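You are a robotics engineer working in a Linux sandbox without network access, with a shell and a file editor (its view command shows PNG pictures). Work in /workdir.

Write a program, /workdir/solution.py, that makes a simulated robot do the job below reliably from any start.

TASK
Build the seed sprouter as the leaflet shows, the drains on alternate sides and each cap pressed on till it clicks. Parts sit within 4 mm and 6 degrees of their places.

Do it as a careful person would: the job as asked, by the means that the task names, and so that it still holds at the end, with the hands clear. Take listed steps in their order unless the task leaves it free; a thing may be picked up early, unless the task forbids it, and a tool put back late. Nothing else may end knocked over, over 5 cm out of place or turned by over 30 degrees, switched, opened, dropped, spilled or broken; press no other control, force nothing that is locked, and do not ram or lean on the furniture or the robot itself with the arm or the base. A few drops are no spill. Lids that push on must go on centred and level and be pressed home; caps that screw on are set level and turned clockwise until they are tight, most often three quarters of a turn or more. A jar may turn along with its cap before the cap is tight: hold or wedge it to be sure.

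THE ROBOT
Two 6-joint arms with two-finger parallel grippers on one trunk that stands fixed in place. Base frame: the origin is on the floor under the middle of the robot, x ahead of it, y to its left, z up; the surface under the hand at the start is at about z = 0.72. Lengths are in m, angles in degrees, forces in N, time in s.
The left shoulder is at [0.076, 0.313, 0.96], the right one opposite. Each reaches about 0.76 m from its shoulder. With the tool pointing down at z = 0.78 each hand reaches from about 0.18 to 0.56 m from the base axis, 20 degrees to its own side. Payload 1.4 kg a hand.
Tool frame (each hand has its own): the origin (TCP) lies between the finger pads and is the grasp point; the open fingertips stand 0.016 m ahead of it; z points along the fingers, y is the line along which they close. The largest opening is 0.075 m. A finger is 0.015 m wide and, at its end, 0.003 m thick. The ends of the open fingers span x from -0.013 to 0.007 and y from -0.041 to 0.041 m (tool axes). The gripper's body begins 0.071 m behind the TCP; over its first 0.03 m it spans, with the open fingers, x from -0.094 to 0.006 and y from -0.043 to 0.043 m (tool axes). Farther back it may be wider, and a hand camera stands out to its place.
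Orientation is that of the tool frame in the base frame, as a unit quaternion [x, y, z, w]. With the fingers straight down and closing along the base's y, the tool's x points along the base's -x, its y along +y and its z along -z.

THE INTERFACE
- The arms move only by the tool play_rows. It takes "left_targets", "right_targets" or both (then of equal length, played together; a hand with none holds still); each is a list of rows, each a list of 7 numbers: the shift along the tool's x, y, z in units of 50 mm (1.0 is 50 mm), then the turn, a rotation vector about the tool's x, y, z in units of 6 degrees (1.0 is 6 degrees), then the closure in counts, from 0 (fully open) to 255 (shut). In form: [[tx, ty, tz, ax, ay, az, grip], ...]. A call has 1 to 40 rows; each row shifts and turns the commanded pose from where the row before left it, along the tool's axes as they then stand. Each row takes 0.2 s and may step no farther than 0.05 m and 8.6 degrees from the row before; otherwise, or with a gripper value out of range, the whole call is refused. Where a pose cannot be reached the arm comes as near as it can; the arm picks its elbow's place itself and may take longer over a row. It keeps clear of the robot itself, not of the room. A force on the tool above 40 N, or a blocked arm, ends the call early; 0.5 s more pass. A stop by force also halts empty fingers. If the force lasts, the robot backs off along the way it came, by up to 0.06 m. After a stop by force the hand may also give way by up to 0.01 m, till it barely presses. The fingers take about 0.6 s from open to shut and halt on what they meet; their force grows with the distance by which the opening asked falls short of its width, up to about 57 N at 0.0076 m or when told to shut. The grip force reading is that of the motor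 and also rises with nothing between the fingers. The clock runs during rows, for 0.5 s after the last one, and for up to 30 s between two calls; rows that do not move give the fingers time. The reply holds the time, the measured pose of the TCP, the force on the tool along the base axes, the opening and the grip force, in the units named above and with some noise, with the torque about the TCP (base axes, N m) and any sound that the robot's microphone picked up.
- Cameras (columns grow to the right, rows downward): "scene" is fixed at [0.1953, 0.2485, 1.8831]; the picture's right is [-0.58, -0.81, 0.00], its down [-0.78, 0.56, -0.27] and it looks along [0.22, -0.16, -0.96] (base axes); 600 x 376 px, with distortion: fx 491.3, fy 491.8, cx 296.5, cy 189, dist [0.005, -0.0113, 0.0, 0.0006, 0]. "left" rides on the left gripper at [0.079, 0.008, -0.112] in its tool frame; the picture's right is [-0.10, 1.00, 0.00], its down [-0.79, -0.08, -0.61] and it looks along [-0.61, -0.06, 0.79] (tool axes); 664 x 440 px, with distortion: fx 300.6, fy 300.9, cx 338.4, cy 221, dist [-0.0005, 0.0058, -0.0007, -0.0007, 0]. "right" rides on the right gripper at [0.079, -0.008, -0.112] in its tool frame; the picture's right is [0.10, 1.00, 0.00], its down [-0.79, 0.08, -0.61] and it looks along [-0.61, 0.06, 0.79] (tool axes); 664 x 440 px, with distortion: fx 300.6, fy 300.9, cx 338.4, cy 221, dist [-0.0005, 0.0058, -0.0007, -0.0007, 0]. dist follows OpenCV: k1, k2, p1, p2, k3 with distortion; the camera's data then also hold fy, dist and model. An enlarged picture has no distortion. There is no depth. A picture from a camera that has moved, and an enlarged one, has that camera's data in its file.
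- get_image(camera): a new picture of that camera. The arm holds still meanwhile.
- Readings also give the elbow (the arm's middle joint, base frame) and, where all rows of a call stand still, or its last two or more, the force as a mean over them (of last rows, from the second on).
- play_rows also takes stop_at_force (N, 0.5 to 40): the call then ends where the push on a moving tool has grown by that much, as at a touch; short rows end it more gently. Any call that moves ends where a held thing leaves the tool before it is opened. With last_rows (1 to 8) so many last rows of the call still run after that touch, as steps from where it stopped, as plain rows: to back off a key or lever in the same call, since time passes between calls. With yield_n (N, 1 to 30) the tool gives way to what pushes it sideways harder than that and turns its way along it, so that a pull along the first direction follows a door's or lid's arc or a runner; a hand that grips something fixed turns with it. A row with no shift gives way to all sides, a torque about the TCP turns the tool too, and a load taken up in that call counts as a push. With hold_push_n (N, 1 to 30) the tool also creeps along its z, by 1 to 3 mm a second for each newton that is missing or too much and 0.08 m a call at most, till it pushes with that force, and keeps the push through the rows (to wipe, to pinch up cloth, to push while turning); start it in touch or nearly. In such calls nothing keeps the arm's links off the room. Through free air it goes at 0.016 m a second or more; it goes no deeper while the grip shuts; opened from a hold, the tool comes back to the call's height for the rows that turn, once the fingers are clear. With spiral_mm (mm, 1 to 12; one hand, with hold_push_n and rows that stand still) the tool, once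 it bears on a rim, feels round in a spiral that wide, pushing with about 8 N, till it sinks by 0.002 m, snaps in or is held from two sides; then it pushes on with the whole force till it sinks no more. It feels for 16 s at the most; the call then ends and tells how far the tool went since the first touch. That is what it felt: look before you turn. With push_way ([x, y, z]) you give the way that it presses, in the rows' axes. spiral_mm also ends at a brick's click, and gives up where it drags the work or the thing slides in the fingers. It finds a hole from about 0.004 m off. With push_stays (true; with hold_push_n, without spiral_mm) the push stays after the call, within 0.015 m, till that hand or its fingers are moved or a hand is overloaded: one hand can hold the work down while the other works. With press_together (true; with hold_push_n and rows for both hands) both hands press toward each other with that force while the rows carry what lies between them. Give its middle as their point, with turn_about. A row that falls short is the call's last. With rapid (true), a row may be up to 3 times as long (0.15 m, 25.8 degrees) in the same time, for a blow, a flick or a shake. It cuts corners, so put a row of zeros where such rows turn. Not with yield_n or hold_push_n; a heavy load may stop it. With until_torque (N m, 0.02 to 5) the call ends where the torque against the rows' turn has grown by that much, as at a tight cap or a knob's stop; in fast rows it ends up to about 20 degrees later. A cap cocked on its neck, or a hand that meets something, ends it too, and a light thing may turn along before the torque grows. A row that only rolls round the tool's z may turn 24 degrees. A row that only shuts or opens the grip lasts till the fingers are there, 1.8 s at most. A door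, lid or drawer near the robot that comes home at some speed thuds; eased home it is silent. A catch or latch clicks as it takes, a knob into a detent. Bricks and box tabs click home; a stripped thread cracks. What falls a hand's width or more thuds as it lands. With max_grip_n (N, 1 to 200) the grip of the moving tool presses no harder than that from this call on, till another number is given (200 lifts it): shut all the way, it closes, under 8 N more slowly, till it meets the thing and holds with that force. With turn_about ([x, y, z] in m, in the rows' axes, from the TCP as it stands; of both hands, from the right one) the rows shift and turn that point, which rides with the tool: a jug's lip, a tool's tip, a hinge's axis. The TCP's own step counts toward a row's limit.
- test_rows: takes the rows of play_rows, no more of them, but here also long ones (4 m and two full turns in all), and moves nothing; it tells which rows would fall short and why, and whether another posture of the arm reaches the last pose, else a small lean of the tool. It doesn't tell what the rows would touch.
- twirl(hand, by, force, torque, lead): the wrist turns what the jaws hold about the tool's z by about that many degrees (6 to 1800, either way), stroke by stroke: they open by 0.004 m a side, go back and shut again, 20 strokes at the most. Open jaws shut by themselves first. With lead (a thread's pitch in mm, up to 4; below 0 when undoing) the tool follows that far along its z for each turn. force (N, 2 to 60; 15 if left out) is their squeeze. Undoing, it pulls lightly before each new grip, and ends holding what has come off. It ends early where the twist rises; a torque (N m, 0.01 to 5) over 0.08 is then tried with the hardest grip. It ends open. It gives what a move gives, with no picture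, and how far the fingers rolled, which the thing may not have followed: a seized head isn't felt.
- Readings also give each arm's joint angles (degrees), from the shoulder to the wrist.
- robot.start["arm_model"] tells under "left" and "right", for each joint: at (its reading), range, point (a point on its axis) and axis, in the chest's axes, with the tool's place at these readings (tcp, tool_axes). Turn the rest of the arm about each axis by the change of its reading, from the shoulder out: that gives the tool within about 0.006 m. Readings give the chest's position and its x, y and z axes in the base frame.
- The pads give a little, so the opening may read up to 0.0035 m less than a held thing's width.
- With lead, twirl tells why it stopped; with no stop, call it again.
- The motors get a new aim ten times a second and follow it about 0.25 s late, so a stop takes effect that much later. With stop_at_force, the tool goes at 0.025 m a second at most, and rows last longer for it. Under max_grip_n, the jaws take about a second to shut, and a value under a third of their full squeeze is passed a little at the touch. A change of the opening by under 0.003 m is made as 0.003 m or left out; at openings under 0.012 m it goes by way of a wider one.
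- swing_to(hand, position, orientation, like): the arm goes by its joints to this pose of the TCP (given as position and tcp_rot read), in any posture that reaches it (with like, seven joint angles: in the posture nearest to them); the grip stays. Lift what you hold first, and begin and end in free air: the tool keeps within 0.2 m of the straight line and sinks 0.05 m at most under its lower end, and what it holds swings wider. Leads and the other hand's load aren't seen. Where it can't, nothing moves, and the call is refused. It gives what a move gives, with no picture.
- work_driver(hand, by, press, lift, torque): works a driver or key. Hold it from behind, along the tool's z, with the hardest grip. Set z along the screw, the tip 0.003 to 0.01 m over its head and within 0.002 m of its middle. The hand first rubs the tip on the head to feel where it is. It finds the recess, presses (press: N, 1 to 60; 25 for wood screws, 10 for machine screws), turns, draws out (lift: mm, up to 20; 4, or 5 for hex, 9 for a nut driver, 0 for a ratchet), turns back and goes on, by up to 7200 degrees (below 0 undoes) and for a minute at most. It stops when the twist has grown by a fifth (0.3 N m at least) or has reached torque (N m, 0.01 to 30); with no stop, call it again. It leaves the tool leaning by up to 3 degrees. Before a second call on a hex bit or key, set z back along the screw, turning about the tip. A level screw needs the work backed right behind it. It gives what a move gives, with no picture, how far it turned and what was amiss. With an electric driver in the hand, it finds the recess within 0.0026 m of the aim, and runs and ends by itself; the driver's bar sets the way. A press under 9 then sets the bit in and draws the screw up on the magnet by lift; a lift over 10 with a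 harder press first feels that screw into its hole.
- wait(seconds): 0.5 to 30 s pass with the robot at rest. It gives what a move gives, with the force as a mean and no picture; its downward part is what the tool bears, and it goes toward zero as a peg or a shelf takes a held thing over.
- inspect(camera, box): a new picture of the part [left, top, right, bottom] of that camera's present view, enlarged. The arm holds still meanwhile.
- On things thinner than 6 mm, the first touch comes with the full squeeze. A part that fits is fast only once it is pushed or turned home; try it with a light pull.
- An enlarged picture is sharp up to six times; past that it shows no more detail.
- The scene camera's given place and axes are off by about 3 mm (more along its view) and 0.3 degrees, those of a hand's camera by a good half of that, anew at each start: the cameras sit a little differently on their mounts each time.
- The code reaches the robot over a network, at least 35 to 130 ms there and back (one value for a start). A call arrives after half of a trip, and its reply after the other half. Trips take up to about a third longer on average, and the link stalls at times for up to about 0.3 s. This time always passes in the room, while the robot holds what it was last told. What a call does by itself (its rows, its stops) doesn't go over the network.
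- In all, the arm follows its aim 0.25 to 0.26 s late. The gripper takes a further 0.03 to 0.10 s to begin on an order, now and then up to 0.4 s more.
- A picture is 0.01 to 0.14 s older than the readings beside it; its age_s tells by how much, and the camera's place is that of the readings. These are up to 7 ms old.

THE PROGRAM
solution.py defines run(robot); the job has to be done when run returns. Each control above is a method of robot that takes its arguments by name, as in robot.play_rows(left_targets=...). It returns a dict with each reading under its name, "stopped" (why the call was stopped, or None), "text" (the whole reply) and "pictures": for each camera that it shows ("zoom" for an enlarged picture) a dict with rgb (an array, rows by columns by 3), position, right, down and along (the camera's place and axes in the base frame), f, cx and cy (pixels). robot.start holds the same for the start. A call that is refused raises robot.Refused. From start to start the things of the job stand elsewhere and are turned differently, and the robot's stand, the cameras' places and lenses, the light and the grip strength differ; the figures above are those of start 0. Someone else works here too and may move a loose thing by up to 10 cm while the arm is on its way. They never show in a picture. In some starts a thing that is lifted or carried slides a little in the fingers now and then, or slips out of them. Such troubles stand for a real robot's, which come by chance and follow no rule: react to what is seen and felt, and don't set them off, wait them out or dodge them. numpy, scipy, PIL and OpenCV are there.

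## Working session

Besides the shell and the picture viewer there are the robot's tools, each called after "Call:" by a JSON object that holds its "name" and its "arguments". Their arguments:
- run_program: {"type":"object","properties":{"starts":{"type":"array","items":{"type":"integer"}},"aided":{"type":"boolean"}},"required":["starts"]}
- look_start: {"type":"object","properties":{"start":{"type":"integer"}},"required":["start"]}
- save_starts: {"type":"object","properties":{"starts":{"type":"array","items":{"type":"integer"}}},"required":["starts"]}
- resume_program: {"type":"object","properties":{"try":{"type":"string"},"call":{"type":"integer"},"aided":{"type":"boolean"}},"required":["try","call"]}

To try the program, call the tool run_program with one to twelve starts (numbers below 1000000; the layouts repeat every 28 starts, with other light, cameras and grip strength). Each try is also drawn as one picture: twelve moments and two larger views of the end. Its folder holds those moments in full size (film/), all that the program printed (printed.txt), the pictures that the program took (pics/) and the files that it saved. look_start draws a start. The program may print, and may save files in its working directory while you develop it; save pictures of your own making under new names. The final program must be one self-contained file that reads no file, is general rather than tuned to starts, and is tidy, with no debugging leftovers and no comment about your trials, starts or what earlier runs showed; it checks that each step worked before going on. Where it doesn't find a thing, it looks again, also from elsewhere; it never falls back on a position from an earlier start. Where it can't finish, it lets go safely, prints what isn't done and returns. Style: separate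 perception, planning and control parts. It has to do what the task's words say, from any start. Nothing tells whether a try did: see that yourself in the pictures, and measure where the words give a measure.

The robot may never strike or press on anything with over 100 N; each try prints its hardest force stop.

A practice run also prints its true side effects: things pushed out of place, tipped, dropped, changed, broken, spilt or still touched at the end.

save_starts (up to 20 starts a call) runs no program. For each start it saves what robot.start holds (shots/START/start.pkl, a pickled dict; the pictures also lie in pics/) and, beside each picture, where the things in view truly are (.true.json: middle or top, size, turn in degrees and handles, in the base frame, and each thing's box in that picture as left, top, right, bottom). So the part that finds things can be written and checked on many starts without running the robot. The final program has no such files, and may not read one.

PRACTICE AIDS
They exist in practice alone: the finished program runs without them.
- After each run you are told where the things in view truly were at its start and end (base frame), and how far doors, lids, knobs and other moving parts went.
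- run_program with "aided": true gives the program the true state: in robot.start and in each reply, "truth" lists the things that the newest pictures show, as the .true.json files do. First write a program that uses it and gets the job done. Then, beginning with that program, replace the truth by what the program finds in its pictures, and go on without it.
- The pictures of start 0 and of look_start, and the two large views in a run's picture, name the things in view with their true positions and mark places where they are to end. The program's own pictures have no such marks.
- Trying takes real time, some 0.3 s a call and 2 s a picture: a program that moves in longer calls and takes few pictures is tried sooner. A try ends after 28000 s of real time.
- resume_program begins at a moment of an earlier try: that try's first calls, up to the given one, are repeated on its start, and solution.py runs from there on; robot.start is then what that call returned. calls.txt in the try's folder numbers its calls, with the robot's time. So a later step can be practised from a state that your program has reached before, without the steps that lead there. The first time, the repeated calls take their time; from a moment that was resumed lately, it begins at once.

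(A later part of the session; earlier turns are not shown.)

Call:
{"name": "run_program", "arguments": {"starts": [42,43,44,45,46,47,48,49,50,51,52,53]}}

```text
start 42: the program crashed; ended at 209 s after 212 calls; force stops 0; side effects: sprout cap2 is still touched; picture: runs/027_start42/film.png
truly, at the start (base frame, m): green seed tray middle [0.506, 0.264, 0.741], turned -177.0 degrees; white tray divider middle [0.474, -0.17, 0.739], turned -118.0 degrees; green seed tray middle [0.41, 0.424, 0.741], turned -93.0 degrees; white tray divider middle [0.455, -0.206, 0.739], turned -118.0 degrees; green seed tray middle [0.43, 0.593, 0.741], turned -156.0 degrees; white tray divider middle [0.437, -0.241, 0.739], turned -118.0 degrees; blue water tray middle [0.462, -0.05, 0.741], turned -88.0 degrees; sprouter lid middle [0.663, -0.212, 0.74], turned -93.0 degrees; red siphon cap middle [0.561, 0.414, 0.73], turned 18.0 degrees; red siphon cap middle [0.625, 0.142, 0.73], turned 38.0 degrees; red siphon cap middle [0.734, 0.375, 0.73], turned 171.0 degrees; yellow vent cap middle [0.328, 0.162, 0.728], turned -6.0 degrees; juicer lid middle [0.472, -0.532, 0.768], turned 90.0 degrees; froth sieve middle [0.447, -0.4, 0.734], turned -90.0 degrees; grey pulp cup middle [0.452, -0.665, 0.767], turned -90.0 degrees; feed hopper middle [0.567, -0.4, 0.741], turned -90.0 degrees
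truly, at the end (base frame, m): green seed tray middle [0.419, 0.28, 0.741], turned -178.0 degrees; white tray divider middle [0.474, -0.17, 0.739], turned -118.0 degrees; green seed tray middle [0.472, 0.1, 0.78], turned -90.0 degrees; white tray divider middle [0.455, -0.206, 0.739], turned -118.0 degrees; green seed tray middle [0.43, 0.593, 0.741], turned -156.0 degrees; white tray divider middle [0.471, 0.1, 0.781], turned -89.0 degrees; blue water tray middle [0.462, -0.05, 0.741], turned -88.0 degrees; sprouter lid middle [0.663, -0.212, 0.74], turned -93.0 degrees; red siphon cap middle [0.561, 0.414, 0.73], turned 18.0 degrees; red siphon cap middle [0.625, 0.142, 0.73], turned 38.0 degrees; red siphon cap middle [0.472, 0.067, 0.78], turned -120.0 degrees; red siphon cap middle [0.734, 0.375, 0.73], turned 171.0 degrees; yellow vent cap middle [0.328, 0.162, 0.728], turned -6.0 degrees; white drip dish middle [0.472, 0.1, 0.743], turned -90.0 degrees; divider holder middle [0.455, -0.206, 0.728], turned -118.0 degrees; sprouter leaflet middle [0.832, 0.124, 0.853], turned -83.0 degrees
the seed tray has been moved
Traceback (most recent call last):
  File "solution.py", line 2547, in run
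    try: _run0(_Spy(robot))
         ~~~~~^^^^^^^^^^^^^
  File "solution.py", line 2465, in run
    Job(robot).run()
    ~~~~~~~~~~~~~~^^
  File "solution.py", line 2500, in g
    r=f(self,*a,**k)
  File "solution.py", line 2456, in run
    if not self.persist(lambda: self.attempt(shape, side), self.ATTEMPTS, self.PATIENCE):
           ~~~~~~~~~~~~^^^^^^^^^^^^^^^^^^^^^^^^^^^^^^^^^^^^^^^^^^^^^^^^^^^^^^^^^^^^^^^^^
  File "solution.py", line 2438, in persist
    if action():
       ~~~~~~^^
  File "solution.py", line 2456, in <lambda>
    if not self.persist(lambda: self.attempt(shape, side), self.ATTEMPTS, self.PATIENCE):
                                ~~~~~~~~~~~~^^^^^^^^^^^^^
  File "solution.py", line 2399, in attempt
    self.handler.install(part, seat)
    ~~~~~~~~~~~~~~~~~~~~^^^^^^^^^^^^
  File "solution.py", line 2500, in g
    r=f(self,*a,**k)
  File "solution.py", line 2297, in install
    self.plumb(hand, base, watcher)
    ~~~~~~~~~~^^^^^^^^^^^^^^^^^^^^^
  File "solution.py", line 2500, in g
    r=f(self,*a,**k)
  File "solution.py", line 2184, in plumb
    self.world.loosen(dish, creep, [part for part in self.world.parts if part.built and part is not base])
    ~~~~~~~~~~~~~~~~~^^^^^^^^^^^^^^^^^^^^^^^^^^^^^^^^^^^^^^^^^^^^^^^^^^^^^^^^^^^^^^^^^^^^^^^^^^^^^^^^^^^^^
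  File "solution.py", line 2499, in g
    if before: log(before(self,*a,**k))
                   ~~~~~~^^^^^^^^^^^^^
TypeError: <lambda>() takes 3 positional arguments but 4 were given

start 43: the program crashed; ended at 352 s after 344 calls; force stops 0; side effects: sprout cap0 is still touched; picture: runs/027_start43/film.png
truly, at the start (base frame, m): green seed tray middle [0.436, 0.218, 0.741], turned -100.0 degrees; white tray divider middle [0.383, -0.278, 0.739], turned -60.0 degrees; green seed tray middle [0.472, 0.38, 0.741], turned -95.0 degrees; white tray divider middle [0.403, -0.313, 0.739], turned -60.0 degrees; green seed tray middle [0.492, 0.546, 0.741], turned -178.0 degrees; white tray divider middle [0.423, -0.347, 0.739], turned -60.0 degrees; blue water tray middle [0.365, -0.124, 0.741], turned 178.0 degrees; sprouter lid middle [0.677, -0.276, 0.74], turned -81.0 degrees; red siphon cap middle [0.663, 0.26, 0.73], turned 73.0 degrees; red siphon cap middle [0.654, 0.302, 0.73], turned 8.0 degrees; red siphon cap middle [0.69, 0.173, 0.73], turned 18.0 degrees; red siphon cap middle [0.73, 0.544, 0.73], turned 114.0 degrees; yellow vent cap middle [0.586, 0.315, 0.728], turned 17.0 degrees; white drip dish middle [0.472, 0.05, 0.743], turned -90.0 degrees; divider holder middle [0.403, -0.313, 0.728], turned -60.0 degrees
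truly, at the end (base frame, m): green seed tray middle [0.473, 0.05, 0.78], turned -90.0 degrees; white tray divider middle [0.473, 0.05, 0.781], turned -90.0 degrees; green seed tray middle [0.472, 0.38, 0.741], turned -95.0 degrees; white tray divider middle [0.403, -0.313, 0.739], turned -60.0 degrees; green seed tray middle [0.492, 0.546, 0.741], turned -178.0 degrees; white tray divider middle [0.423, -0.347, 0.739], turned -60.0 degrees; blue water tray middle [0.365, -0.124, 0.741], turned 178.0 degrees; sprouter lid middle [0.677, -0.276, 0.74], turned -81.0 degrees; red siphon cap middle [0.473, 0.017, 0.78], turned 43.0 degrees; red siphon cap middle [0.654, 0.302, 0.73], turned 8.0 degrees; red siphon cap middle [0.69, 0.173, 0.73], turned 18.0 degrees; red siphon cap middle [0.725, 0.543, 0.73], turned 113.0 degrees; white drip dish middle [0.472, 0.05, 0.743], turned -90.0 degrees; divider holder middle [0.403, -0.313, 0.728], turned -60.0 degrees; froth sieve middle [0.447, -0.45, 0.734], turned -90.0 degrees; feed hopper middle [0.567, -0.45, 0.741], turned -90.0 degrees
the siphon cap is not where it was
Traceback (most recent call last):
  File "solution.py", line 2547, in run
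    try: _run0(_Spy(robot))
         ~~~~~^^^^^^^^^^^^^
  File "solution.py", line 2465, in run
    Job(robot).run()
    ~~~~~~~~~~~~~~^^
  File "solution.py", line 2500, in g
    r=f(self,*a,**k)
  File "solution.py", line 2456, in run
    if not self.persist(lambda: self.attempt(shape, side), self.ATTEMPTS, self.PATIENCE):
           ~~~~~~~~~~~~^^^^^^^^^^^^^^^^^^^^^^^^^^^^^^^^^^^^^^^^^^^^^^^^^^^^^^^^^^^^^^^^^
  File "solution.py", line 2438, in persist
    if action():
       ~~~~~~^^
  File "solution.py", line 2456, in <lambda>
    if not self.persist(lambda: self.attempt(shape, side), self.ATTEMPTS, self.PATIENCE):
                                ~~~~~~~~~~~~^^^^^^^^^^^^^
  File "solution.py", line 2399, in attempt
    self.handler.install(part, seat)
    ~~~~~~~~~~~~~~~~~~~~^^^^^^^^^^^^
  File "solution.py", line 2500, in g
    r=f(self,*a,**k)
  File "solution.py", line 2297, in install
    self.plumb(hand, base, watcher)
    ~~~~~~~~~~^^^^^^^^^^^^^^^^^^^^^
  File "solution.py", line 2500, in g
    r=f(self,*a,**k)
  File "solution.py", line 2184, in plumb
    self.world.loosen(dish, creep, [part for part in self.world.parts if part.built and part is not base])
    ~~~~~~~~~~~~~~~~~^^^^^^^^^^^^^^^^^^^^^^^^^^^^^^^^^^^^^^^^^^^^^^^^^^^^^^^^^^^^^^^^^^^^^^^^^^^^^^^^^^^^^
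  File "solution.py", line 2499, in g
    if before: log(before(self,*a,**k))
                   ~~~~~~^^^^^^^^^^^^^
TypeError: <lambda>() takes 3 positional arguments but 4 were given

start 44: the program crashed; ended at 210 s after 202 calls; force stops 0; side effects: sprout cap0 is still touched; picture: runs/027_start44/film.png
truly, at the start (base frame, m): green seed tray middle [0.392, 0.11, 0.741], turned -102.0 degrees; white tray divider middle [0.389, -0.342, 0.739], turned -75.0 degrees; green seed tray middle [0.466, 0.299, 0.741], turned -91.0 degrees; white tray divider middle [0.399, -0.381, 0.739], turned -75.0 degrees; green seed tray middle [0.422, 0.445, 0.741], turned -90.0 degrees; white tray divider middle [0.409, -0.419, 0.739], turned -75.0 degrees; blue water tray middle [0.429, -0.217, 0.741], turned 104.0 degrees; sprouter lid middle [0.572, -0.414, 0.74], turned -6.0 degrees; red siphon cap middle [0.54, 0.393, 0.73], turned -76.0 degrees; red siphon cap middle [0.639, 0.205, 0.73], turned 142.0 degrees; red siphon cap middle [0.518, 0.519, 0.73], turned -88.0 degrees; red siphon cap middle [0.554, -0.126, 0.73], turned 131.0 degrees; yellow vent cap middle [0.618, 0.372, 0.728], turned 25.0 degrees; white drip dish middle [0.422, -0.05, 0.743], turned -90.0 degrees; divider holder middle [0.399, -0.381, 0.728], turned -75.0 degrees
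truly, at the end (base frame, m): green seed tray middle [0.422, -0.05, 0.78], turned -90.0 degrees; white tray divider middle [0.421, -0.05, 0.781], turned -90.0 degrees; green seed tray middle [0.466, 0.299, 0.741], turned -91.0 degrees; white tray divider middle [0.399, -0.381, 0.739], turned -75.0 degrees; green seed tray middle [0.422, 0.445, 0.741], turned -90.0 degrees; white tray divider middle [0.409, -0.42, 0.739], turned -75.0 degrees; blue water tray middle [0.429, -0.217, 0.741], turned 104.0 degrees; sprouter lid middle [0.572, -0.414, 0.74], turned -6.0 degrees; red siphon cap middle [0.421, -0.083, 0.78], turned -153.0 degrees; red siphon cap middle [0.639, 0.205, 0.73], turned 142.0 degrees; red siphon cap middle [0.518, 0.519, 0.73], turned -88.0 degrees; red siphon cap middle [0.554, -0.126, 0.73], turned 131.0 degrees; yellow vent cap middle [0.618, 0.372, 0.728], turned 25.0 degrees; white drip dish middle [0.422, -0.05, 0.743], turned -90.0 degrees; divider holder middle [0.399, -0.381, 0.728], turned -75.0 degrees; sprouter leaflet middle [0.741, -0.046, 0.853], turned -84.0 degrees
Traceback (most recent call last):
  File "solution.py", line 2547, in run
    try: _run0(_Spy(robot))
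         ~~~~~^^^^^^^^^^^^^
  File "solution.py", line 2465, in run
    Job(robot).run()
    ~~~~~~~~~~~~~~^^
  File "solution.py", line 2500, in g
    r=f(self,*a,**k)
  File "solution.py", line 2456, in run
    if not self.persist(lambda: self.attempt(shape, side), self.ATTEMPTS, self.PATIENCE):
           ~~~~~~~~~~~~^^^^^^^^^^^^^^^^^^^^^^^^^^^^^^^^^^^^^^^^^^^^^^^^^^^^^^^^^^^^^^^^^
  File "solution.py", line 2438, in persist
    if action():
       ~~~~~~^^
  File "solution.py", line 2456, in <lambda>
    if not self.persist(lambda: self.attempt(shape, side), self.ATTEMPTS, self.PATIENCE):
                                ~~~~~~~~~~~~^^^^^^^^^^^^^
  File "solution.py", line 2399, in attempt
    self.handler.install(part, seat)
    ~~~~~~~~~~~~~~~~~~~~^^^^^^^^^^^^
  File "solution.py", line 2500, in g
    r=f(self,*a,**k)
  File "solution.py", line 2297, in install
    self.plumb(hand, base, watcher)
    ~~~~~~~~~~^^^^^^^^^^^^^^^^^^^^^
  File "solution.py", line 2500, in g
    r=f(self,*a,**k)
  File "solution.py", line 2184, in plumb
    self.world.loosen(dish, creep, [part for part in self.world.parts if part.built and part is not base])
    ~~~~~~~~~~~~~~~~~^^^^^^^^^^^^^^^^^^^^^^^^^^^^^^^^^^^^^^^^^^^^^^^^^^^^^^^^^^^^^^^^^^^^^^^^^^^^^^^^^^^^^
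  File "solution.py", line 2499, in g
    if before: log(before(self,*a,**k))
                   ~~~~~~^^^^^^^^^^^^^
TypeError: <lambda>() takes 3 positional arguments but 4 were given

start 45: the program crashed; ended at 200 s after 193 calls; force stops 0; side effects: sprout cap0 is still touched; picture: runs/027_start45/film.png
truly, at the start (base frame, m): green seed tray middle [0.557, 0.269, 0.741], turned 3.0 degrees; white tray divider middle [0.368, -0.129, 0.739], turned -89.0 degrees; green seed tray middle [0.671, 0.487, 0.741], turned -11.0 degrees; white tray divider middle [0.368, -0.169, 0.739], turned -89.0 degrees; green seed tray middle [0.494, 0.596, 0.741], turned 88.0 degrees; white tray divider middle [0.369, -0.209, 0.739], turned -89.0 degrees; blue water tray middle [0.283, 0.009, 0.741], turned -146.0 degrees; sprouter lid middle [0.564, -0.23, 0.74], turned -107.0 degrees; red siphon cap middle [0.368, 0.397, 0.73], turned 30.0 degrees; red siphon cap middle [0.561, 0.455, 0.73], turned -155.0 degrees; red siphon cap middle [0.665, 0.611, 0.73], turned -159.0 degrees; red siphon cap middle [0.605, 0.025, 0.73], turned 115.0 degrees; yellow vent cap middle [0.559, 0.39, 0.728], turned 10.0 degrees; divider holder middle [0.368, -0.169, 0.728], turned -89.0 degrees; white drip dish middle [0.472, 0.1, 0.743], turned -90.0 degrees
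truly, at the end (base frame, m): green seed tray middle [0.472, 0.099, 0.78], turned -90.0 degrees; white tray divider middle [0.473, 0.099, 0.781], turned -90.0 degrees; green seed tray middle [0.671, 0.487, 0.741], turned -11.0 degrees; white tray divider middle [0.368, -0.169, 0.739], turned -89.0 degrees; green seed tray middle [0.494, 0.596, 0.741], turned 88.0 degrees; white tray divider middle [0.369, -0.209, 0.739], turned -89.0 degrees; blue water tray middle [0.283, 0.009, 0.741], turned -146.0 degrees; sprouter lid middle [0.564, -0.23, 0.74], turned -107.0 degrees; red siphon cap middle [0.472, 0.066, 0.78], turned 46.0 degrees; red siphon cap middle [0.561, 0.455, 0.73], turned -155.0 degrees; red siphon cap middle [0.665, 0.611, 0.73], turned -159.0 degrees; red siphon cap middle [0.605, 0.025, 0.73], turned 115.0 degrees; yellow vent cap middle [0.559, 0.39, 0.728], turned 10.0 degrees; white drip dish middle [0.472, 0.1, 0.743], turned -90.0 degrees; divider holder middle [0.368, -0.169, 0.728], turned -89.0 degrees; sprouter leaflet middle [0.802, 0.139, 0.853], turned -105.0 degrees
Traceback (most recent call last):
  File "solution.py", line 2547, in run
    try: _run0(_Spy(robot))
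         ~~~~~^^^^^^^^^^^^^
  File "solution.py", line 2465, in run
    Job(robot).run()
    ~~~~~~~~~~~~~~^^
  File "solution.py", line 2500, in g
    r=f(self,*a,**k)
  File "solution.py", line 2456, in run
    if not self.persist(lambda: self.attempt(shape, side), self.ATTEMPTS, self.PATIENCE):
           ~~~~~~~~~~~~^^^^^^^^^^^^^^^^^^^^^^^^^^^^^^^^^^^^^^^^^^^^^^^^^^^^^^^^^^^^^^^^^
  File "solution.py", line 2438, in persist
    if action():
       ~~~~~~^^
  File "solution.py", line 2456, in <lambda>
    if not self.persist(lambda: self.attempt(shape, side), self.ATTEMPTS, self.PATIENCE):
                                ~~~~~~~~~~~~^^^^^^^^^^^^^
  File "solution.py", line 2399, in attempt
    self.handler.install(part, seat)
    ~~~~~~~~~~~~~~~~~~~~^^^^^^^^^^^^
  File "solution.py", line 2500, in g
    r=f(self,*a,**k)
  File "solution.py", line 2297, in install
    self.plumb(hand, base, watcher)
    ~~~~~~~~~~^^^^^^^^^^^^^^^^^^^^^
  File "solution.py", line 2500, in g
    r=f(self,*a,**k)
  File "solution.py", line 2184, in plumb
    self.world.loosen(dish, creep, [part for part in self.world.parts if part.built and part is not base])
    ~~~~~~~~~~~~~~~~~^^^^^^^^^^^^^^^^^^^^^^^^^^^^^^^^^^^^^^^^^^^^^^^^^^^^^^^^^^^^^^^^^^^^^^^^^^^^^^^^^^^^^
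  File "solution.py", line 2499, in g
    if before: log(before(self,*a,**k))
                   ~~~~~~^^^^^^^^^^^^^
TypeError: <lambda>() takes 3 positional arguments but 4 were given

start 46: the program crashed; ended at 211 s after 199 calls; force stops 0; side effects: sprout cap0 is still touched; picture: runs/027_start46/film.png
truly, at the start (base frame, m): green seed tray middle [0.647, 0.407, 0.741], turned 101.0 degrees; white tray divider middle [0.427, -0.242, 0.739], turned -93.0 degrees; green seed tray middle [0.336, 0.321, 0.741], turned 171.0 degrees; white tray divider middle [0.425, -0.282, 0.739], turned -93.0 degrees; green seed tray middle [0.572, 0.585, 0.741], turned 0.0 degrees; white tray divider middle [0.423, -0.321, 0.739], turned -93.0 degrees; blue water tray middle [0.431, -0.127, 0.741], turned -91.0 degrees; sprouter lid middle [0.59, 0.06, 0.74], turned -171.0 degrees; red siphon cap middle [0.446, 0.431, 0.73], turned 147.0 degrees; red siphon cap middle [0.409, 0.519, 0.73], turned 46.0 degrees; red siphon cap middle [0.6, 0.235, 0.73], turned 151.0 degrees; red siphon cap middle [0.266, 0.454, 0.73], turned -144.0 degrees; yellow vent cap middle [0.251, 0.157, 0.728], turned 40.0 degrees; white drip dish middle [0.422, 0.05, 0.743], turned -90.0 degrees; divider holder middle [0.425, -0.282, 0.728], turned -93.0 degrees
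truly, at the end (base frame, m): green seed tray middle [0.647, 0.407, 0.741], turned 101.0 degrees; white tray divider middle [0.427, -0.242, 0.739], turned -93.0 degrees; green seed tray middle [0.422, 0.05, 0.78], turned -90.0 degrees; white tray divider middle [0.421, 0.05, 0.781], turned -90.0 degrees; green seed tray middle [0.572, 0.585, 0.741], turned 0.0 degrees; white tray divider middle [0.423, -0.322, 0.739], turned -93.0 degrees; blue water tray middle [0.431, -0.127, 0.741], turned -91.0 degrees; sprouter lid middle [0.59, 0.06, 0.74], turned -171.0 degrees; red siphon cap middle [0.422, 0.017, 0.78], turned 41.0 degrees; red siphon cap middle [0.409, 0.519, 0.73], turned 46.0 degrees; red siphon cap middle [0.6, 0.235, 0.73], turned 151.0 degrees; red siphon cap middle [0.266, 0.454, 0.73], turned -144.0 degrees; yellow vent cap middle [0.251, 0.157, 0.728], turned 40.0 degrees; white drip dish middle [0.422, 0.05, 0.743], turned -90.0 degrees; divider holder middle [0.425, -0.282, 0.728], turned -93.0 degrees; sprouter leaflet middle [0.801, -0.04, 0.853], turned -91.0 degrees
Traceback (most recent call last):
  File "solution.py", line 2547, in run
    try: _run0(_Spy(robot))
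         ~~~~~^^^^^^^^^^^^^
  File "solution.py", line 2465, in run
    Job(robot).run()
    ~~~~~~~~~~~~~~^^
  File "solution.py", line 2500, in g
    r=f(self,*a,**k)
  File "solution.py", line 2456, in run
    if not self.persist(lambda: self.attempt(shape, side), self.ATTEMPTS, self.PATIENCE):
           ~~~~~~~~~~~~^^^^^^^^^^^^^^^^^^^^^^^^^^^^^^^^^^^^^^^^^^^^^^^^^^^^^^^^^^^^^^^^^
  File "solution.py", line 2438, in persist
    if action():
       ~~~~~~^^
  File "solution.py", line 2456, in <lambda>
    if not self.persist(lambda: self.attempt(shape, side), self.ATTEMPTS, self.PATIENCE):
                                ~~~~~~~~~~~~^^^^^^^^^^^^^
  File "solution.py", line 2399, in attempt
    self.handler.install(part, seat)
    ~~~~~~~~~~~~~~~~~~~~^^^^^^^^^^^^
  File "solution.py", line 2500, in g
    r=f(self,*a,**k)
  File "solution.py", line 2297, in install
    self.plumb(hand, base, watcher)
    ~~~~~~~~~~^^^^^^^^^^^^^^^^^^^^^
  File "solution.py", line 2500, in g
    r=f(self,*a,**k)
  File "solution.py", line 2184, in plumb
    self.world.loosen(dish, creep, [part for part in self.world.parts if part.built and part is not base])
    ~~~~~~~~~~~~~~~~~^^^^^^^^^^^^^^^^^^^^^^^^^^^^^^^^^^^^^^^^^^^^^^^^^^^^^^^^^^^^^^^^^^^^^^^^^^^^^^^^^^^^^
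  File "solution.py", line 2499, in g
    if before: log(before(self,*a,**k))
                   ~~~~~~^^^^^^^^^^^^^
TypeError: <lambda>() takes 3 positional arguments but 4 were given

start 47: the program crashed; ended at 203 s after 185 calls; force stops 0; side effects: sprout cap3 is still touched; picture: runs/027_start47/film.png
truly, at the start (base frame, m): green seed tray middle [0.346, 0.257, 0.741], turned 93.0 degrees; white tray divider middle [0.443, -0.176, 0.739], turned -110.0 degrees; green seed tray middle [0.452, 0.449, 0.741], turned -98.0 degrees; white tray divider middle [0.429, -0.214, 0.739], turned -110.0 degrees; green seed tray middle [0.404, 0.639, 0.741], turned -172.0 degrees; white tray divider middle [0.416, -0.252, 0.739], turned -110.0 degrees; blue water tray middle [0.404, -0.053, 0.741], turned -97.0 degrees; sprouter lid middle [0.59, -0.096, 0.74], turned -174.0 degrees; red siphon cap middle [0.725, 0.378, 0.73], turned -51.0 degrees; red siphon cap middle [0.635, 0.184, 0.73], turned -169.0 degrees; red siphon cap middle [0.642, 0.295, 0.73], turned 84.0 degrees; red siphon cap middle [0.34, 0.444, 0.73], turned 151.0 degrees; yellow vent cap middle [0.651, 0.469, 0.728], turned -160.0 degrees; white drip dish middle [0.422, 0.1, 0.743], turned -90.0 degrees; divider holder middle [0.429, -0.214, 0.728], turned -110.0 degrees; froth sieve middle [0.397, -0.4, 0.734], turned -90.0 degrees
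truly, at the end (base frame, m): green seed tray middle [0.346, 0.257, 0.741], turned 93.0 degrees; white tray divider middle [0.443, -0.176, 0.739], turned -110.0 degrees; green seed tray middle [0.422, 0.1, 0.78], turned -90.0 degrees; white tray divider middle [0.429, -0.214, 0.739], turned -110.0 degrees; green seed tray middle [0.404, 0.639, 0.741], turned -172.0 degrees; white tray divider middle [0.423, 0.101, 0.781], turned -90.0 degrees; blue water tray middle [0.404, -0.053, 0.741], turned -97.0 degrees; sprouter lid middle [0.59, -0.096, 0.74], turned -174.0 degrees; red siphon cap middle [0.725, 0.378, 0.73], turned -51.0 degrees; red siphon cap middle [0.635, 0.184, 0.73], turned -169.0 degrees; red siphon cap middle [0.642, 0.295, 0.73], turned 84.0 degrees; red siphon cap middle [0.422, 0.067, 0.78], turned 121.0 degrees; yellow vent cap middle [0.651, 0.469, 0.728], turned -160.0 degrees; white drip dish middle [0.422, 0.1, 0.743], turned -90.0 degrees; divider holder middle [0.429, -0.214, 0.728], turned -110.0 degrees; sprouter leaflet middle [0.791, 0.024, 0.853], turned -90.0 degrees
the seed tray is not where it was
Traceback (most recent call last):
  File "solution.py", line 2547, in run
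    try: _run0(_Spy(robot))
         ~~~~~^^^^^^^^^^^^^
  File "solution.py", line 2465, in run
    Job(robot).run()
    ~~~~~~~~~~~~~~^^
  File "solution.py", line 2500, in g
    r=f(self,*a,**k)
  File "solution.py", line 2456, in run
    if not self.persist(lambda: self.attempt(shape, side), self.ATTEMPTS, self.PATIENCE):
           ~~~~~~~~~~~~^^^^^^^^^^^^^^^^^^^^^^^^^^^^^^^^^^^^^^^^^^^^^^^^^^^^^^^^^^^^^^^^^
  File "solution.py", line 2438, in persist
    if action():
       ~~~~~~^^
  File "solution.py", line 2456, in <lambda>
    if not self.persist(lambda: self.attempt(shape, side), self.ATTEMPTS, self.PATIENCE):
                                ~~~~~~~~~~~~^^^^^^^^^^^^^
  File "solution.py", line 2399, in attempt
    self.handler.install(part, seat)
    ~~~~~~~~~~~~~~~~~~~~^^^^^^^^^^^^
  File "solution.py", line 2500, in g
    r=f(self,*a,**k)
  File "solution.py", line 2297, in install
    self.plumb(hand, base, watcher)
    ~~~~~~~~~~^^^^^^^^^^^^^^^^^^^^^
  File "solution.py", line 2500, in g
    r=f(self,*a,**k)
  File "solution.py", line 2184, in plumb
    self.world.loosen(dish, creep, [part for part in self.world.parts if part.built and part is not base])
    ~~~~~~~~~~~~~~~~~^^^^^^^^^^^^^^^^^^^^^^^^^^^^^^^^^^^^^^^^^^^^^^^^^^^^^^^^^^^^^^^^^^^^^^^^^^^^^^^^^^^^^
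  File "solution.py", line 2499, in g
    if before: log(before(self,*a,**k))
                   ~~~~~~^^^^^^^^^^^^^
TypeError: <lambda>() takes 3 positional arguments but 4 were given

start 48: the program crashed; ended at 254 s after 248 calls; force stops 0; side effects: sprout cap0 is still touched; picture: runs/027_start48/film.png
truly, at the start (base frame, m): green seed tray middle [0.612, 0.015, 0.741], turned 71.0 degrees; white tray divider middle [0.395, -0.306, 0.739], turned -90.0 degrees; green seed tray middle [0.272, 0.271, 0.741], turned -85.0 degrees; white tray divider middle [0.395, -0.346, 0.739], turned -90.0 degrees; green seed tray middle [0.338, 0.428, 0.741], turned 0.0 degrees; white tray divider middle [0.395, -0.386, 0.739], turned -90.0 degrees; blue water tray middle [0.424, -0.169, 0.741], turned 82.0 degrees; sprouter lid middle [0.591, -0.296, 0.74], turned -88.0 degrees; red siphon cap middle [0.318, 0.155, 0.73], turned 123.0 degrees; red siphon cap middle [0.667, 0.244, 0.73], turned 123.0 degrees; red siphon cap middle [0.506, 0.407, 0.73], turned -23.0 degrees; red siphon cap middle [0.429, 0.236, 0.73], turned 36.0 degrees; yellow vent cap middle [0.515, 0.144, 0.728], turned -173.0 degrees; white drip dish middle [0.422, 0.0, 0.743], turned -90.0 degrees; divider holder middle [0.395, -0.346, 0.728], turned -90.0 degrees
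truly, at the end (base frame, m): green seed tray middle [0.612, 0.015, 0.741], turned 71.0 degrees; white tray divider middle [0.421, 0.001, 0.781], turned -90.0 degrees; green seed tray middle [0.272, 0.271, 0.741], turned -85.0 degrees; white tray divider middle [0.395, -0.346, 0.739], turned -90.0 degrees; green seed tray middle [0.422, 0.0, 0.78], turned -90.0 degrees; white tray divider middle [0.395, -0.386, 0.739], turned -90.0 degrees; blue water tray middle [0.424, -0.169, 0.741], turned 82.0 degrees; sprouter lid middle [0.591, -0.296, 0.74], turned -88.0 degrees; red siphon cap middle [0.422, -0.033, 0.78], turned 92.0 degrees; red siphon cap middle [0.667, 0.244, 0.73], turned 123.0 degrees; red siphon cap middle [0.506, 0.407, 0.73], turned -23.0 degrees; red siphon cap middle [0.429, 0.236, 0.73], turned 36.0 degrees; yellow vent cap middle [0.515, 0.144, 0.728], turned -173.0 degrees; white drip dish middle [0.422, 0.0, 0.743], turned -90.0 degrees; divider holder middle [0.395, -0.346, 0.728], turned -90.0 degrees; sprouter leaflet middle [0.818, 0.015, 0.853], turned -87.0 degrees
Traceback (most recent call last):
  File "solution.py", line 2547, in run
    try: _run0(_Spy(robot))
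         ~~~~~^^^^^^^^^^^^^
  File "solution.py", line 2465, in run
    Job(robot).run()
    ~~~~~~~~~~~~~~^^
  File "solution.py", line 2500, in g
    r=f(self,*a,**k)
  File "solution.py", line 2456, in run
    if not self.persist(lambda: self.attempt(shape, side), self.ATTEMPTS, self.PATIENCE):
           ~~~~~~~~~~~~^^^^^^^^^^^^^^^^^^^^^^^^^^^^^^^^^^^^^^^^^^^^^^^^^^^^^^^^^^^^^^^^^
  File "solution.py", line 2438, in persist
    if action():
       ~~~~~~^^
  File "solution.py", line 2456, in <lambda>
    if not self.persist(lambda: self.attempt(shape, side), self.ATTEMPTS, self.PATIENCE):
                                ~~~~~~~~~~~~^^^^^^^^^^^^^
  File "solution.py", line 2399, in attempt
    self.handler.install(part, seat)
    ~~~~~~~~~~~~~~~~~~~~^^^^^^^^^^^^
  File "solution.py", line 2500, in g
    r=f(self,*a,**k)
  File "solution.py", line 2297, in install
    self.plumb(hand, base, watcher)
    ~~~~~~~~~~^^^^^^^^^^^^^^^^^^^^^
  File "solution.py", line 2500, in g
    r=f(self,*a,**k)
  File "solution.py", line 2184, in plumb
    self.world.loosen(dish, creep, [part for part in self.world.parts if part.built and part is not base])
    ~~~~~~~~~~~~~~~~~^^^^^^^^^^^^^^^^^^^^^^^^^^^^^^^^^^^^^^^^^^^^^^^^^^^^^^^^^^^^^^^^^^^^^^^^^^^^^^^^^^^^^
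  File "solution.py", line 2499, in g
    if before: log(before(self,*a,**k))
                   ~~~~~~^^^^^^^^^^^^^
TypeError: <lambda>() takes 3 positional arguments but 4 were given

start 49: the program crashed; ended at 281 s after 274 calls; force stops 0; side effects: sprout cap0 is still touched; picture: runs/027_start49/film.png
truly, at the start (base frame, m): green seed tray middle [0.597, -0.028, 0.741], turned 106.0 degrees; white tray divider middle [0.477, -0.337, 0.739], turned -103.0 degrees; green seed tray middle [0.283, 0.13, 0.741], turned -33.0 degrees; white tray divider middle [0.468, -0.376, 0.739], turned -103.0 degrees; green seed tray middle [0.483, 0.322, 0.741], turned -116.0 degrees; white tray divider middle [0.459, -0.415, 0.739], turned -103.0 degrees; blue water tray middle [0.359, -0.222, 0.741], turned -96.0 degrees; sprouter lid middle [0.723, -0.356, 0.74], turned -75.0 degrees; red siphon cap middle [0.536, 0.156, 0.73], turned 88.0 degrees; red siphon cap middle [0.55, 0.114, 0.73], turned -177.0 degrees; red siphon cap middle [0.505, 0.484, 0.73], turned 88.0 degrees; red siphon cap middle [0.699, 0.344, 0.73], turned 142.0 degrees; yellow vent cap middle [0.632, 0.301, 0.728], turned 21.0 degrees; white drip dish middle [0.422, -0.05, 0.743], turned -90.0 degrees; divider holder middle [0.468, -0.376, 0.728], turned -103.0 degrees
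truly, at the end (base frame, m): green seed tray middle [0.597, -0.028, 0.741], turned 106.0 degrees; white tray divider middle [0.477, -0.337, 0.739], turned -103.0 degrees; green seed tray middle [0.422, -0.05, 0.78], turned -90.0 degrees; white tray divider middle [0.422, -0.05, 0.781], turned -90.0 degrees; green seed tray middle [0.483, 0.322, 0.741], turned -116.0 degrees; white tray divider middle [0.459, -0.415, 0.739], turned -103.0 degrees; blue water tray middle [0.359, -0.222, 0.741], turned -96.0 degrees; sprouter lid middle [0.723, -0.356, 0.74], turned -75.0 degrees; red siphon cap middle [0.422, -0.083, 0.78], turned 58.0 degrees; red siphon cap middle [0.55, 0.114, 0.73], turned -177.0 degrees; red siphon cap middle [0.505, 0.484, 0.73], turned 88.0 degrees; red siphon cap middle [0.699, 0.344, 0.73], turned 142.0 degrees; yellow vent cap middle [0.632, 0.301, 0.728], turned 21.0 degrees; white drip dish middle [0.422, -0.05, 0.743], turned -90.0 degrees; divider holder middle [0.468, -0.376, 0.728], turned -103.0 degrees; sprouter leaflet middle [0.803, 0.002, 0.853], turned -93.0 degrees
Traceback (most recent call last):
  File "solution.py", line 2547, in run
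    try: _run0(_Spy(robot))
         ~~~~~^^^^^^^^^^^^^
  File "solution.py", line 2465, in run
    Job(robot).run()
    ~~~~~~~~~~~~~~^^
  File "solution.py", line 2500, in g
    r=f(self,*a,**k)
  File "solution.py", line 2456, in run
    if not self.persist(lambda: self.attempt(shape, side), self.ATTEMPTS, self.PATIENCE):
           ~~~~~~~~~~~~^^^^^^^^^^^^^^^^^^^^^^^^^^^^^^^^^^^^^^^^^^^^^^^^^^^^^^^^^^^^^^^^^
  File "solution.py", line 2438, in persist
    if action():
       ~~~~~~^^
  File "solution.py", line 2456, in <lambda>
    if not self.persist(lambda: self.attempt(shape, side), self.ATTEMPTS, self.PATIENCE):
                                ~~~~~~~~~~~~^^^^^^^^^^^^^
  File "solution.py", line 2399, in attempt
    self.handler.install(part, seat)
    ~~~~~~~~~~~~~~~~~~~~^^^^^^^^^^^^
  File "solution.py", line 2500, in g
    r=f(self,*a,**k)
  File "solution.py", line 2297, in install
    self.plumb(hand, base, watcher)
    ~~~~~~~~~~^^^^^^^^^^^^^^^^^^^^^
  File "solution.py", line 2500, in g
    r=f(self,*a,**k)
  File "solution.py", line 2184, in plumb
    self.world.loosen(dish, creep, [part for part in self.world.parts if part.built and part is not base])
    ~~~~~~~~~~~~~~~~~^^^^^^^^^^^^^^^^^^^^^^^^^^^^^^^^^^^^^^^^^^^^^^^^^^^^^^^^^^^^^^^^^^^^^^^^^^^^^^^^^^^^^
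  File "solution.py", line 2499, in g
    if before: log(before(self,*a,**k))
                   ~~~~~~^^^^^^^^^^^^^
TypeError: <lambda>() takes 3 positional arguments but 4 were given

start 50: the program crashed; ended at 190 s after 194 calls; force stops 0; side effects: sprout cap0 is still touched; picture: runs/027_start50/film.png
truly, at the start (base frame, m): green seed tray middle [0.59, 0.26, 0.741], turned 11.0 degrees; white tray divider middle [0.421, -0.277, 0.739], turned -107.0 degrees; green seed tray middle [0.409, 0.302, 0.741], turned -179.0 degrees; white tray divider middle [0.409, -0.315, 0.739], turned -107.0 degrees; green seed tray middle [0.496, 0.572, 0.741], turned 20.0 degrees; white tray divider middle [0.398, -0.353, 0.739], turned -107.0 degrees; blue water tray middle [0.42, -0.116, 0.741], turned -84.0 degrees; sprouter lid middle [0.619, -0.265, 0.74], turned -94.0 degrees; red siphon cap middle [0.532, 0.399, 0.73], turned -24.0 degrees; red siphon cap middle [0.661, 0.036, 0.73], turned 152.0 degrees; red siphon cap middle [0.331, 0.573, 0.73], turned 33.0 degrees; red siphon cap middle [0.606, 0.426, 0.73], turned 9.0 degrees; yellow vent cap middle [0.722, 0.331, 0.728], turned 37.0 degrees; divider holder middle [0.409, -0.315, 0.728], turned -107.0 degrees; white drip dish middle [0.422, 0.05, 0.743], turned -90.0 degrees; froth sieve middle [0.397, -0.45, 0.734], turned -90.0 degrees
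truly, at the end (base frame, m): green seed tray middle [0.59, 0.26, 0.741], turned 11.0 degrees; white tray divider middle [0.421, -0.277, 0.739], turned -107.0 degrees; green seed tray middle [0.409, 0.302, 0.741], turned -179.0 degrees; white tray divider middle [0.409, -0.315, 0.739], turned -107.0 degrees; green seed tray middle [0.423, 0.049, 0.78], turned -90.0 degrees; white tray divider middle [0.424, 0.049, 0.781], turned -90.0 degrees; blue water tray middle [0.42, -0.116, 0.741], turned -84.0 degrees; sprouter lid middle [0.619, -0.265, 0.74], turned -94.0 degrees; red siphon cap middle [0.423, 0.016, 0.78], turned -113.0 degrees; red siphon cap middle [0.661, 0.036, 0.73], turned 152.0 degrees; red siphon cap middle [0.331, 0.573, 0.73], turned 33.0 degrees; red siphon cap middle [0.606, 0.426, 0.73], turned 9.0 degrees; yellow vent cap middle [0.722, 0.331, 0.728], turned 37.0 degrees; white drip dish middle [0.422, 0.05, 0.743], turned -90.0 degrees; divider holder middle [0.409, -0.315, 0.728], turned -107.0 degrees; sprouter leaflet middle [0.815, 0.024, 0.853], turned -92.0 degrees
Traceback (most recent call last):
  File "solution.py", line 2547, in run
    try: _run0(_Spy(robot))
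         ~~~~~^^^^^^^^^^^^^
  File "solution.py", line 2465, in run
    Job(robot).run()
    ~~~~~~~~~~~~~~^^
  File "solution.py", line 2500, in g
    r=f(self,*a,**k)
  File "solution.py", line 2456, in run
    if not self.persist(lambda: self.attempt(shape, side), self.ATTEMPTS, self.PATIENCE):
           ~~~~~~~~~~~~^^^^^^^^^^^^^^^^^^^^^^^^^^^^^^^^^^^^^^^^^^^^^^^^^^^^^^^^^^^^^^^^^
  File "solution.py", line 2438, in persist
    if action():
       ~~~~~~^^
  File "solution.py", line 2456, in <lambda>
    if not self.persist(lambda: self.attempt(shape, side), self.ATTEMPTS, self.PATIENCE):
                                ~~~~~~~~~~~~^^^^^^^^^^^^^
  File "solution.py", line 2399, in attempt
    self.handler.install(part, seat)
    ~~~~~~~~~~~~~~~~~~~~^^^^^^^^^^^^
  File "solution.py", line 2500, in g
    r=f(self,*a,**k)
  File "solution.py", line 2297, in install
    self.plumb(hand, base, watcher)
    ~~~~~~~~~~^^^^^^^^^^^^^^^^^^^^^
  File "solution.py", line 2500, in g
    r=f(self,*a,**k)
  File "solution.py", line 2184, in plumb
    self.world.loosen(dish, creep, [part for part in self.world.parts if part.built and part is not base])
    ~~~~~~~~~~~~~~~~~^^^^^^^^^^^^^^^^^^^^^^^^^^^^^^^^^^^^^^^^^^^^^^^^^^^^^^^^^^^^^^^^^^^^^^^^^^^^^^^^^^^^^
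  File "solution.py", line 2499, in g
    if before: log(before(self,*a,**k))
                   ~~~~~~^^^^^^^^^^^^^
TypeError: <lambda>() takes 3 positional arguments but 4 were given

start 51: the program crashed; ended at 245 s after 252 calls; force stops 0; side effects: sprout cap1 is still touched; picture: runs/027_start51/film.png
truly, at the start (base frame, m): green seed tray middle [0.434, 0.275, 0.741], turned 86.0 degrees; white tray divider middle [0.399, -0.135, 0.739], turned -124.0 degrees; green seed tray middle [0.414, 0.433, 0.741], turned -92.0 degrees; white tray divider middle [0.377, -0.168, 0.739], turned -124.0 degrees; green seed tray middle [0.409, 0.62, 0.741], turned 99.0 degrees; white tray divider middle [0.354, -0.201, 0.739], turned -124.0 degrees; blue water tray middle [0.237, 0.03, 0.741], turned 90.0 degrees; sprouter lid middle [0.573, -0.067, 0.74], turned -115.0 degrees; red siphon cap middle [0.632, 0.389, 0.73], turned 130.0 degrees; red siphon cap middle [0.532, 0.379, 0.73], turned -173.0 degrees; red siphon cap middle [0.585, 0.52, 0.73], turned 65.0 degrees; red siphon cap middle [0.55, 0.079, 0.73], turned -143.0 degrees; yellow vent cap middle [0.523, 0.533, 0.728], turned 159.0 degrees; white drip dish middle [0.422, 0.1, 0.743], turned -90.0 degrees; divider holder middle [0.377, -0.168, 0.728], turned -124.0 degrees
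truly, at the end (base frame, m): green seed tray middle [0.434, 0.275, 0.741], turned 86.0 degrees; white tray divider middle [0.421, 0.099, 0.781], turned -90.0 degrees; green seed tray middle [0.421, 0.099, 0.78], turned -90.0 degrees; white tray divider middle [0.377, -0.168, 0.739], turned -124.0 degrees; green seed tray middle [0.409, 0.62, 0.741], turned 99.0 degrees; white tray divider middle [0.355, -0.201, 0.739], turned -124.0 degrees; blue water tray middle [0.237, 0.03, 0.741], turned 90.0 degrees; sprouter lid middle [0.573, -0.067, 0.74], turned -115.0 degrees; red siphon cap middle [0.421, 0.066, 0.78], turned 171.0 degrees; red siphon cap middle [0.585, 0.52, 0.73], turned 65.0 degrees; red siphon cap middle [0.55, 0.079, 0.73], turned -143.0 degrees; yellow vent cap middle [0.523, 0.533, 0.728], turned 159.0 degrees; white drip dish middle [0.422, 0.1, 0.743], turned -90.0 degrees; divider holder middle [0.377, -0.168, 0.728], turned -124.0 degrees; sprouter leaflet middle [0.787, 0.125, 0.853], turned -94.0 degrees
the seed tray is not where it was
the divider does not sit right
Traceback (most recent call last):
  File "solution.py", line 2547, in run
    try: _run0(_Spy(robot))
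         ~~~~~^^^^^^^^^^^^^
  File "solution.py", line 2465, in run
    Job(robot).run()
    ~~~~~~~~~~~~~~^^
  File "solution.py", line 2500, in g
    r=f(self,*a,**k)
  File "solution.py", line 2456, in run
    if not self.persist(lambda: self.attempt(shape, side), self.ATTEMPTS, self.PATIENCE):
           ~~~~~~~~~~~~^^^^^^^^^^^^^^^^^^^^^^^^^^^^^^^^^^^^^^^^^^^^^^^^^^^^^^^^^^^^^^^^^
  File "solution.py", line 2438, in persist
    if action():
       ~~~~~~^^
  File "solution.py", line 2456, in <lambda>
    if not self.persist(lambda: self.attempt(shape, side), self.ATTEMPTS, self.PATIENCE):
                                ~~~~~~~~~~~~^^^^^^^^^^^^^
  File "solution.py", line 2399, in attempt
    self.handler.install(part, seat)
    ~~~~~~~~~~~~~~~~~~~~^^^^^^^^^^^^
  File "solution.py", line 2500, in g
    r=f(self,*a,**k)
  File "solution.py", line 2297, in install
    self.plumb(hand, base, watcher)
    ~~~~~~~~~~^^^^^^^^^^^^^^^^^^^^^
  File "solution.py", line 2500, in g
    r=f(self,*a,**k)
  File "solution.py", line 2184, in plumb
    self.world.loosen(dish, creep, [part for part in self.world.parts if part.built and part is not base])
    ~~~~~~~~~~~~~~~~~^^^^^^^^^^^^^^^^^^^^^^^^^^^^^^^^^^^^^^^^^^^^^^^^^^^^^^^^^^^^^^^^^^^^^^^^^^^^^^^^^^^^^
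  File "solution.py", line 2499, in g
    if before: log(before(self,*a,**k))
                   ~~~~~~^^^^^^^^^^^^^
TypeError: <lambda>() takes 3 positional arguments but 4 were given

start 52: the program crashed; ended at 295 s after 294 calls; force stops 0; side effects: sprout cap3 is still touched; picture: runs/027_start52/film.png
truly, at the start (base frame, m): green seed tray middle [0.544, 0.267, 0.741], turned -74.0 degrees; white tray divider middle [0.457, -0.2, 0.739], turned -99.0 degrees; green seed tray middle [0.338, 0.403, 0.741], turned -125.0 degrees; white tray divider middle [0.451, -0.24, 0.739], turned -99.0 degrees; green seed tray middle [0.317, 0.647, 0.741], turned 0.0 degrees; white tray divider middle [0.445, -0.279, 0.739], turned -99.0 degrees; blue water tray middle [0.452, -0.065, 0.741], turned 85.0 degrees; sprouter lid middle [0.683, -0.166, 0.74], turned -130.0 degrees; red siphon cap middle [0.714, 0.6, 0.73], turned 91.0 degrees; red siphon cap middle [0.584, 0.444, 0.73], turned -30.0 degrees; red siphon cap middle [0.651, 0.243, 0.73], turned -88.0 degrees; red siphon cap middle [0.296, 0.158, 0.73], turned 8.0 degrees; yellow vent cap middle [0.508, 0.533, 0.728], turned -116.0 degrees; froth sieve middle [0.447, -0.4, 0.734], turned -90.0 degrees; juicer lid middle [0.472, -0.532, 0.768], turned 90.0 degrees; feed hopper middle [0.567, -0.4, 0.741], turned -90.0 degrees
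truly, at the end (base frame, m): green seed tray middle [0.544, 0.267, 0.741], turned -74.0 degrees; white tray divider middle [0.458, -0.201, 0.739], turned -99.0 degrees; green seed tray middle [0.473, 0.1, 0.78], turned -90.0 degrees; white tray divider middle [0.451, -0.24, 0.739], turned -99.0 degrees; green seed tray middle [0.317, 0.647, 0.741], turned 0.0 degrees; white tray divider middle [0.474, 0.101, 0.781], turned -90.0 degrees; blue water tray middle [0.452, -0.065, 0.741], turned 85.0 degrees; sprouter lid middle [0.683, -0.166, 0.74], turned -130.0 degrees; red siphon cap middle [0.698, 0.592, 0.729], turned 113.0 degrees; red siphon cap middle [0.584, 0.444, 0.73], turned -30.0 degrees; red siphon cap middle [0.651, 0.243, 0.73], turned -88.0 degrees; red siphon cap middle [0.473, 0.067, 0.78], turned -38.0 degrees; yellow vent cap middle [0.508, 0.533, 0.728], turned -116.0 degrees; white drip dish middle [0.472, 0.1, 0.743], turned -90.0 degrees; divider holder middle [0.452, -0.24, 0.728], turned -99.0 degrees; sprouter leaflet middle [0.821, 0.191, 0.853], turned -95.0 degrees
the seed tray has been moved
the seed tray has been moved
the seed tray has been moved
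the vent cap has been moved
the seed tray has been moved
Traceback (most recent call last):
  File "solution.py", line 2547, in run
    try: _run0(_Spy(robot))
         ~~~~~^^^^^^^^^^^^^
  File "solution.py", line 2465, in run
    Job(robot).run()
    ~~~~~~~~~~~~~~^^
  File "solution.py", line 2500, in g
    r=f(self,*a,**k)
  File "solution.py", line 2456, in run
    if not self.persist(lambda: self.attempt(shape, side), self.ATTEMPTS, self.PATIENCE):
           ~~~~~~~~~~~~^^^^^^^^^^^^^^^^^^^^^^^^^^^^^^^^^^^^^^^^^^^^^^^^^^^^^^^^^^^^^^^^^
  File "solution.py", line 2438, in persist
    if action():
       ~~~~~~^^
  File "solution.py", line 2456, in <lambda>
    if not self.persist(lambda: self.attempt(shape, side), self.ATTEMPTS, self.PATIENCE):
                                ~~~~~~~~~~~~^^^^^^^^^^^^^
  File "solution.py", line 2399, in attempt
    self.handler.install(part, seat)
    ~~~~~~~~~~~~~~~~~~~~^^^^^^^^^^^^
  File "solution.py", line 2500, in g
    r=f(self,*a,**k)
  File "solution.py", line 2297, in install
    self.plumb(hand, base, watcher)
    ~~~~~~~~~~^^^^^^^^^^^^^^^^^^^^^
  File "solution.py", line 2500, in g
    r=f(self,*a,**k)
  File "solution.py", line 2184, in plumb
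    self.world.loosen(dish, creep, [part for part in self.world.parts if part.built and part is not base])
    ~~~~~~~~~~~~~~~~~^^^^^^^^^^^^^^^^^^^^^^^^^^^^^^^^^^^^^^^^^^^^^^^^^^^^^^^^^^^^^^^^^^^^^^^^^^^^^^^^^^^^^
  File "solution.py", line 2499, in g
    if before: log(before(self,*a,**k))
                   ~~~~~~^^^^^^^^^^^^^
TypeError: <lambda>() takes 3 positional arguments but 4 were given

start 53: the program crashed; ended at 291 s after 250 calls; force stops 0; side effects: sprout cap1 is still touched; picture: runs/027_start53/film.png
truly, at the start (base frame, m): green seed tray middle [0.533, 0.239, 0.741], turned -177.0 degrees; white tray divider middle [0.434, -0.217, 0.739], turned -101.0 degrees; green seed tray middle [0.473, 0.412, 0.741], turned 3.0 degrees; white tray divider middle [0.426, -0.257, 0.739], turned -101.0 degrees; green seed tray middle [0.469, 0.586, 0.741], turned -147.0 degrees; white tray divider middle [0.418, -0.296, 0.739], turned -101.0 degrees; blue water tray middle [0.471, -0.105, 0.741], turned -85.0 degrees; sprouter lid middle [0.657, -0.193, 0.74], turned -97.0 degrees; red siphon cap middle [0.728, 0.479, 0.73], turned 51.0 degrees; red siphon cap middle [0.577, -0.011, 0.73], turned -82.0 degrees; red siphon cap middle [0.726, 0.532, 0.73], turned 159.0 degrees; red siphon cap middle [0.623, 0.566, 0.73], turned 158.0 degrees; yellow vent cap middle [0.651, 0.048, 0.728], turned -93.0 degrees; divider holder middle [0.426, -0.257, 0.728], turned -101.0 degrees; white drip dish middle [0.472, 0.05, 0.743], turned -90.0 degrees; froth sieve middle [0.447, -0.45, 0.734], turned -90.0 degrees
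truly, at the end (base frame, m): green seed tray middle [0.586, 0.224, 0.741], turned -179.0 degrees; white tray divider middle [0.434, -0.218, 0.739], turned -101.0 degrees; green seed tray middle [0.472, 0.049, 0.78], turned -90.0 degrees; white tray divider middle [0.426, -0.257, 0.739], turned -101.0 degrees; green seed tray middle [0.469, 0.586, 0.741], turned -147.0 degrees; white tray divider middle [0.472, 0.049, 0.781], turned -90.0 degrees; blue water tray middle [0.471, -0.105, 0.741], turned -85.0 degrees; sprouter lid middle [0.657, -0.193, 0.74], turned -97.0 degrees; red siphon cap middle [0.728, 0.479, 0.73], turned 51.0 degrees; red siphon cap middle [0.472, 0.016, 0.78], turned -113.0 degrees; red siphon cap middle [0.425, 0.182, 0.73], turned 130.0 degrees; red siphon cap middle [0.623, 0.566, 0.73], turned 158.0 degrees; yellow vent cap middle [0.651, 0.048, 0.728], turned -93.0 degrees; white drip dish middle [0.472, 0.05, 0.743], turned -90.0 degrees; divider holder middle [0.426, -0.257, 0.728], turned -101.0 degrees; sprouter leaflet middle [0.811, 0.151, 0.853], turned -100.0 degrees
the siphon cap is not where it was
Traceback (most recent call last):
  File "solution.py", line 2547, in run
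    try: _run0(_Spy(robot))
         ~~~~~^^^^^^^^^^^^^
  File "solution.py", line 2465, in run
    Job(robot).run()
    ~~~~~~~~~~~~~~^^
  File "solution.py", line 2500, in g
    r=f(self,*a,**k)
  File "solution.py", line 2456, in run
    if not self.persist(lambda: self.attempt(shape, side), self.ATTEMPTS, self.PATIENCE):
           ~~~~~~~~~~~~^^^^^^^^^^^^^^^^^^^^^^^^^^^^^^^^^^^^^^^^^^^^^^^^^^^^^^^^^^^^^^^^^
  File "solution.py", line 2438, in persist
    if action():
       ~~~~~~^^
  File "solution.py", line 2456, in <lambda>
    if not self.persist(lambda: self.attempt(shape, side), self.ATTEMPTS, self.PATIENCE):
                                ~~~~~~~~~~~~^^^^^^^^^^^^^
  File "solution.py", line 2399, in attempt
    self.handler.install(part, seat)
    ~~~~~~~~~~~~~~~~~~~~^^^^^^^^^^^^
  File "solution.py", line 2500, in g
    r=f(self,*a,**k)
  File "solution.py", line 2297, in install
    self.plumb(hand, base, watcher)
    ~~~~~~~~~~^^^^^^^^^^^^^^^^^^^^^
  File "solution.py", line 2500, in g
    r=f(self,*a,**k)
  File "solution.py", line 2184, in plumb
    self.world.loosen(dish, creep, [part for part in self.world.parts if part.built and part is not base])
    ~~~~~~~~~~~~~~~~~^^^^^^^^^^^^^^^^^^^^^^^^^^^^^^^^^^^^^^^^^^^^^^^^^^^^^^^^^^^^^^^^^^^^^^^^^^^^^^^^^^^^^
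  File "solution.py", line 2499, in g
    if before: log(before(self,*a,**k))
                   ~~~~~~^^^^^^^^^^^^^
TypeError: <lambda>() takes 3 positional arguments but 4 were given
```

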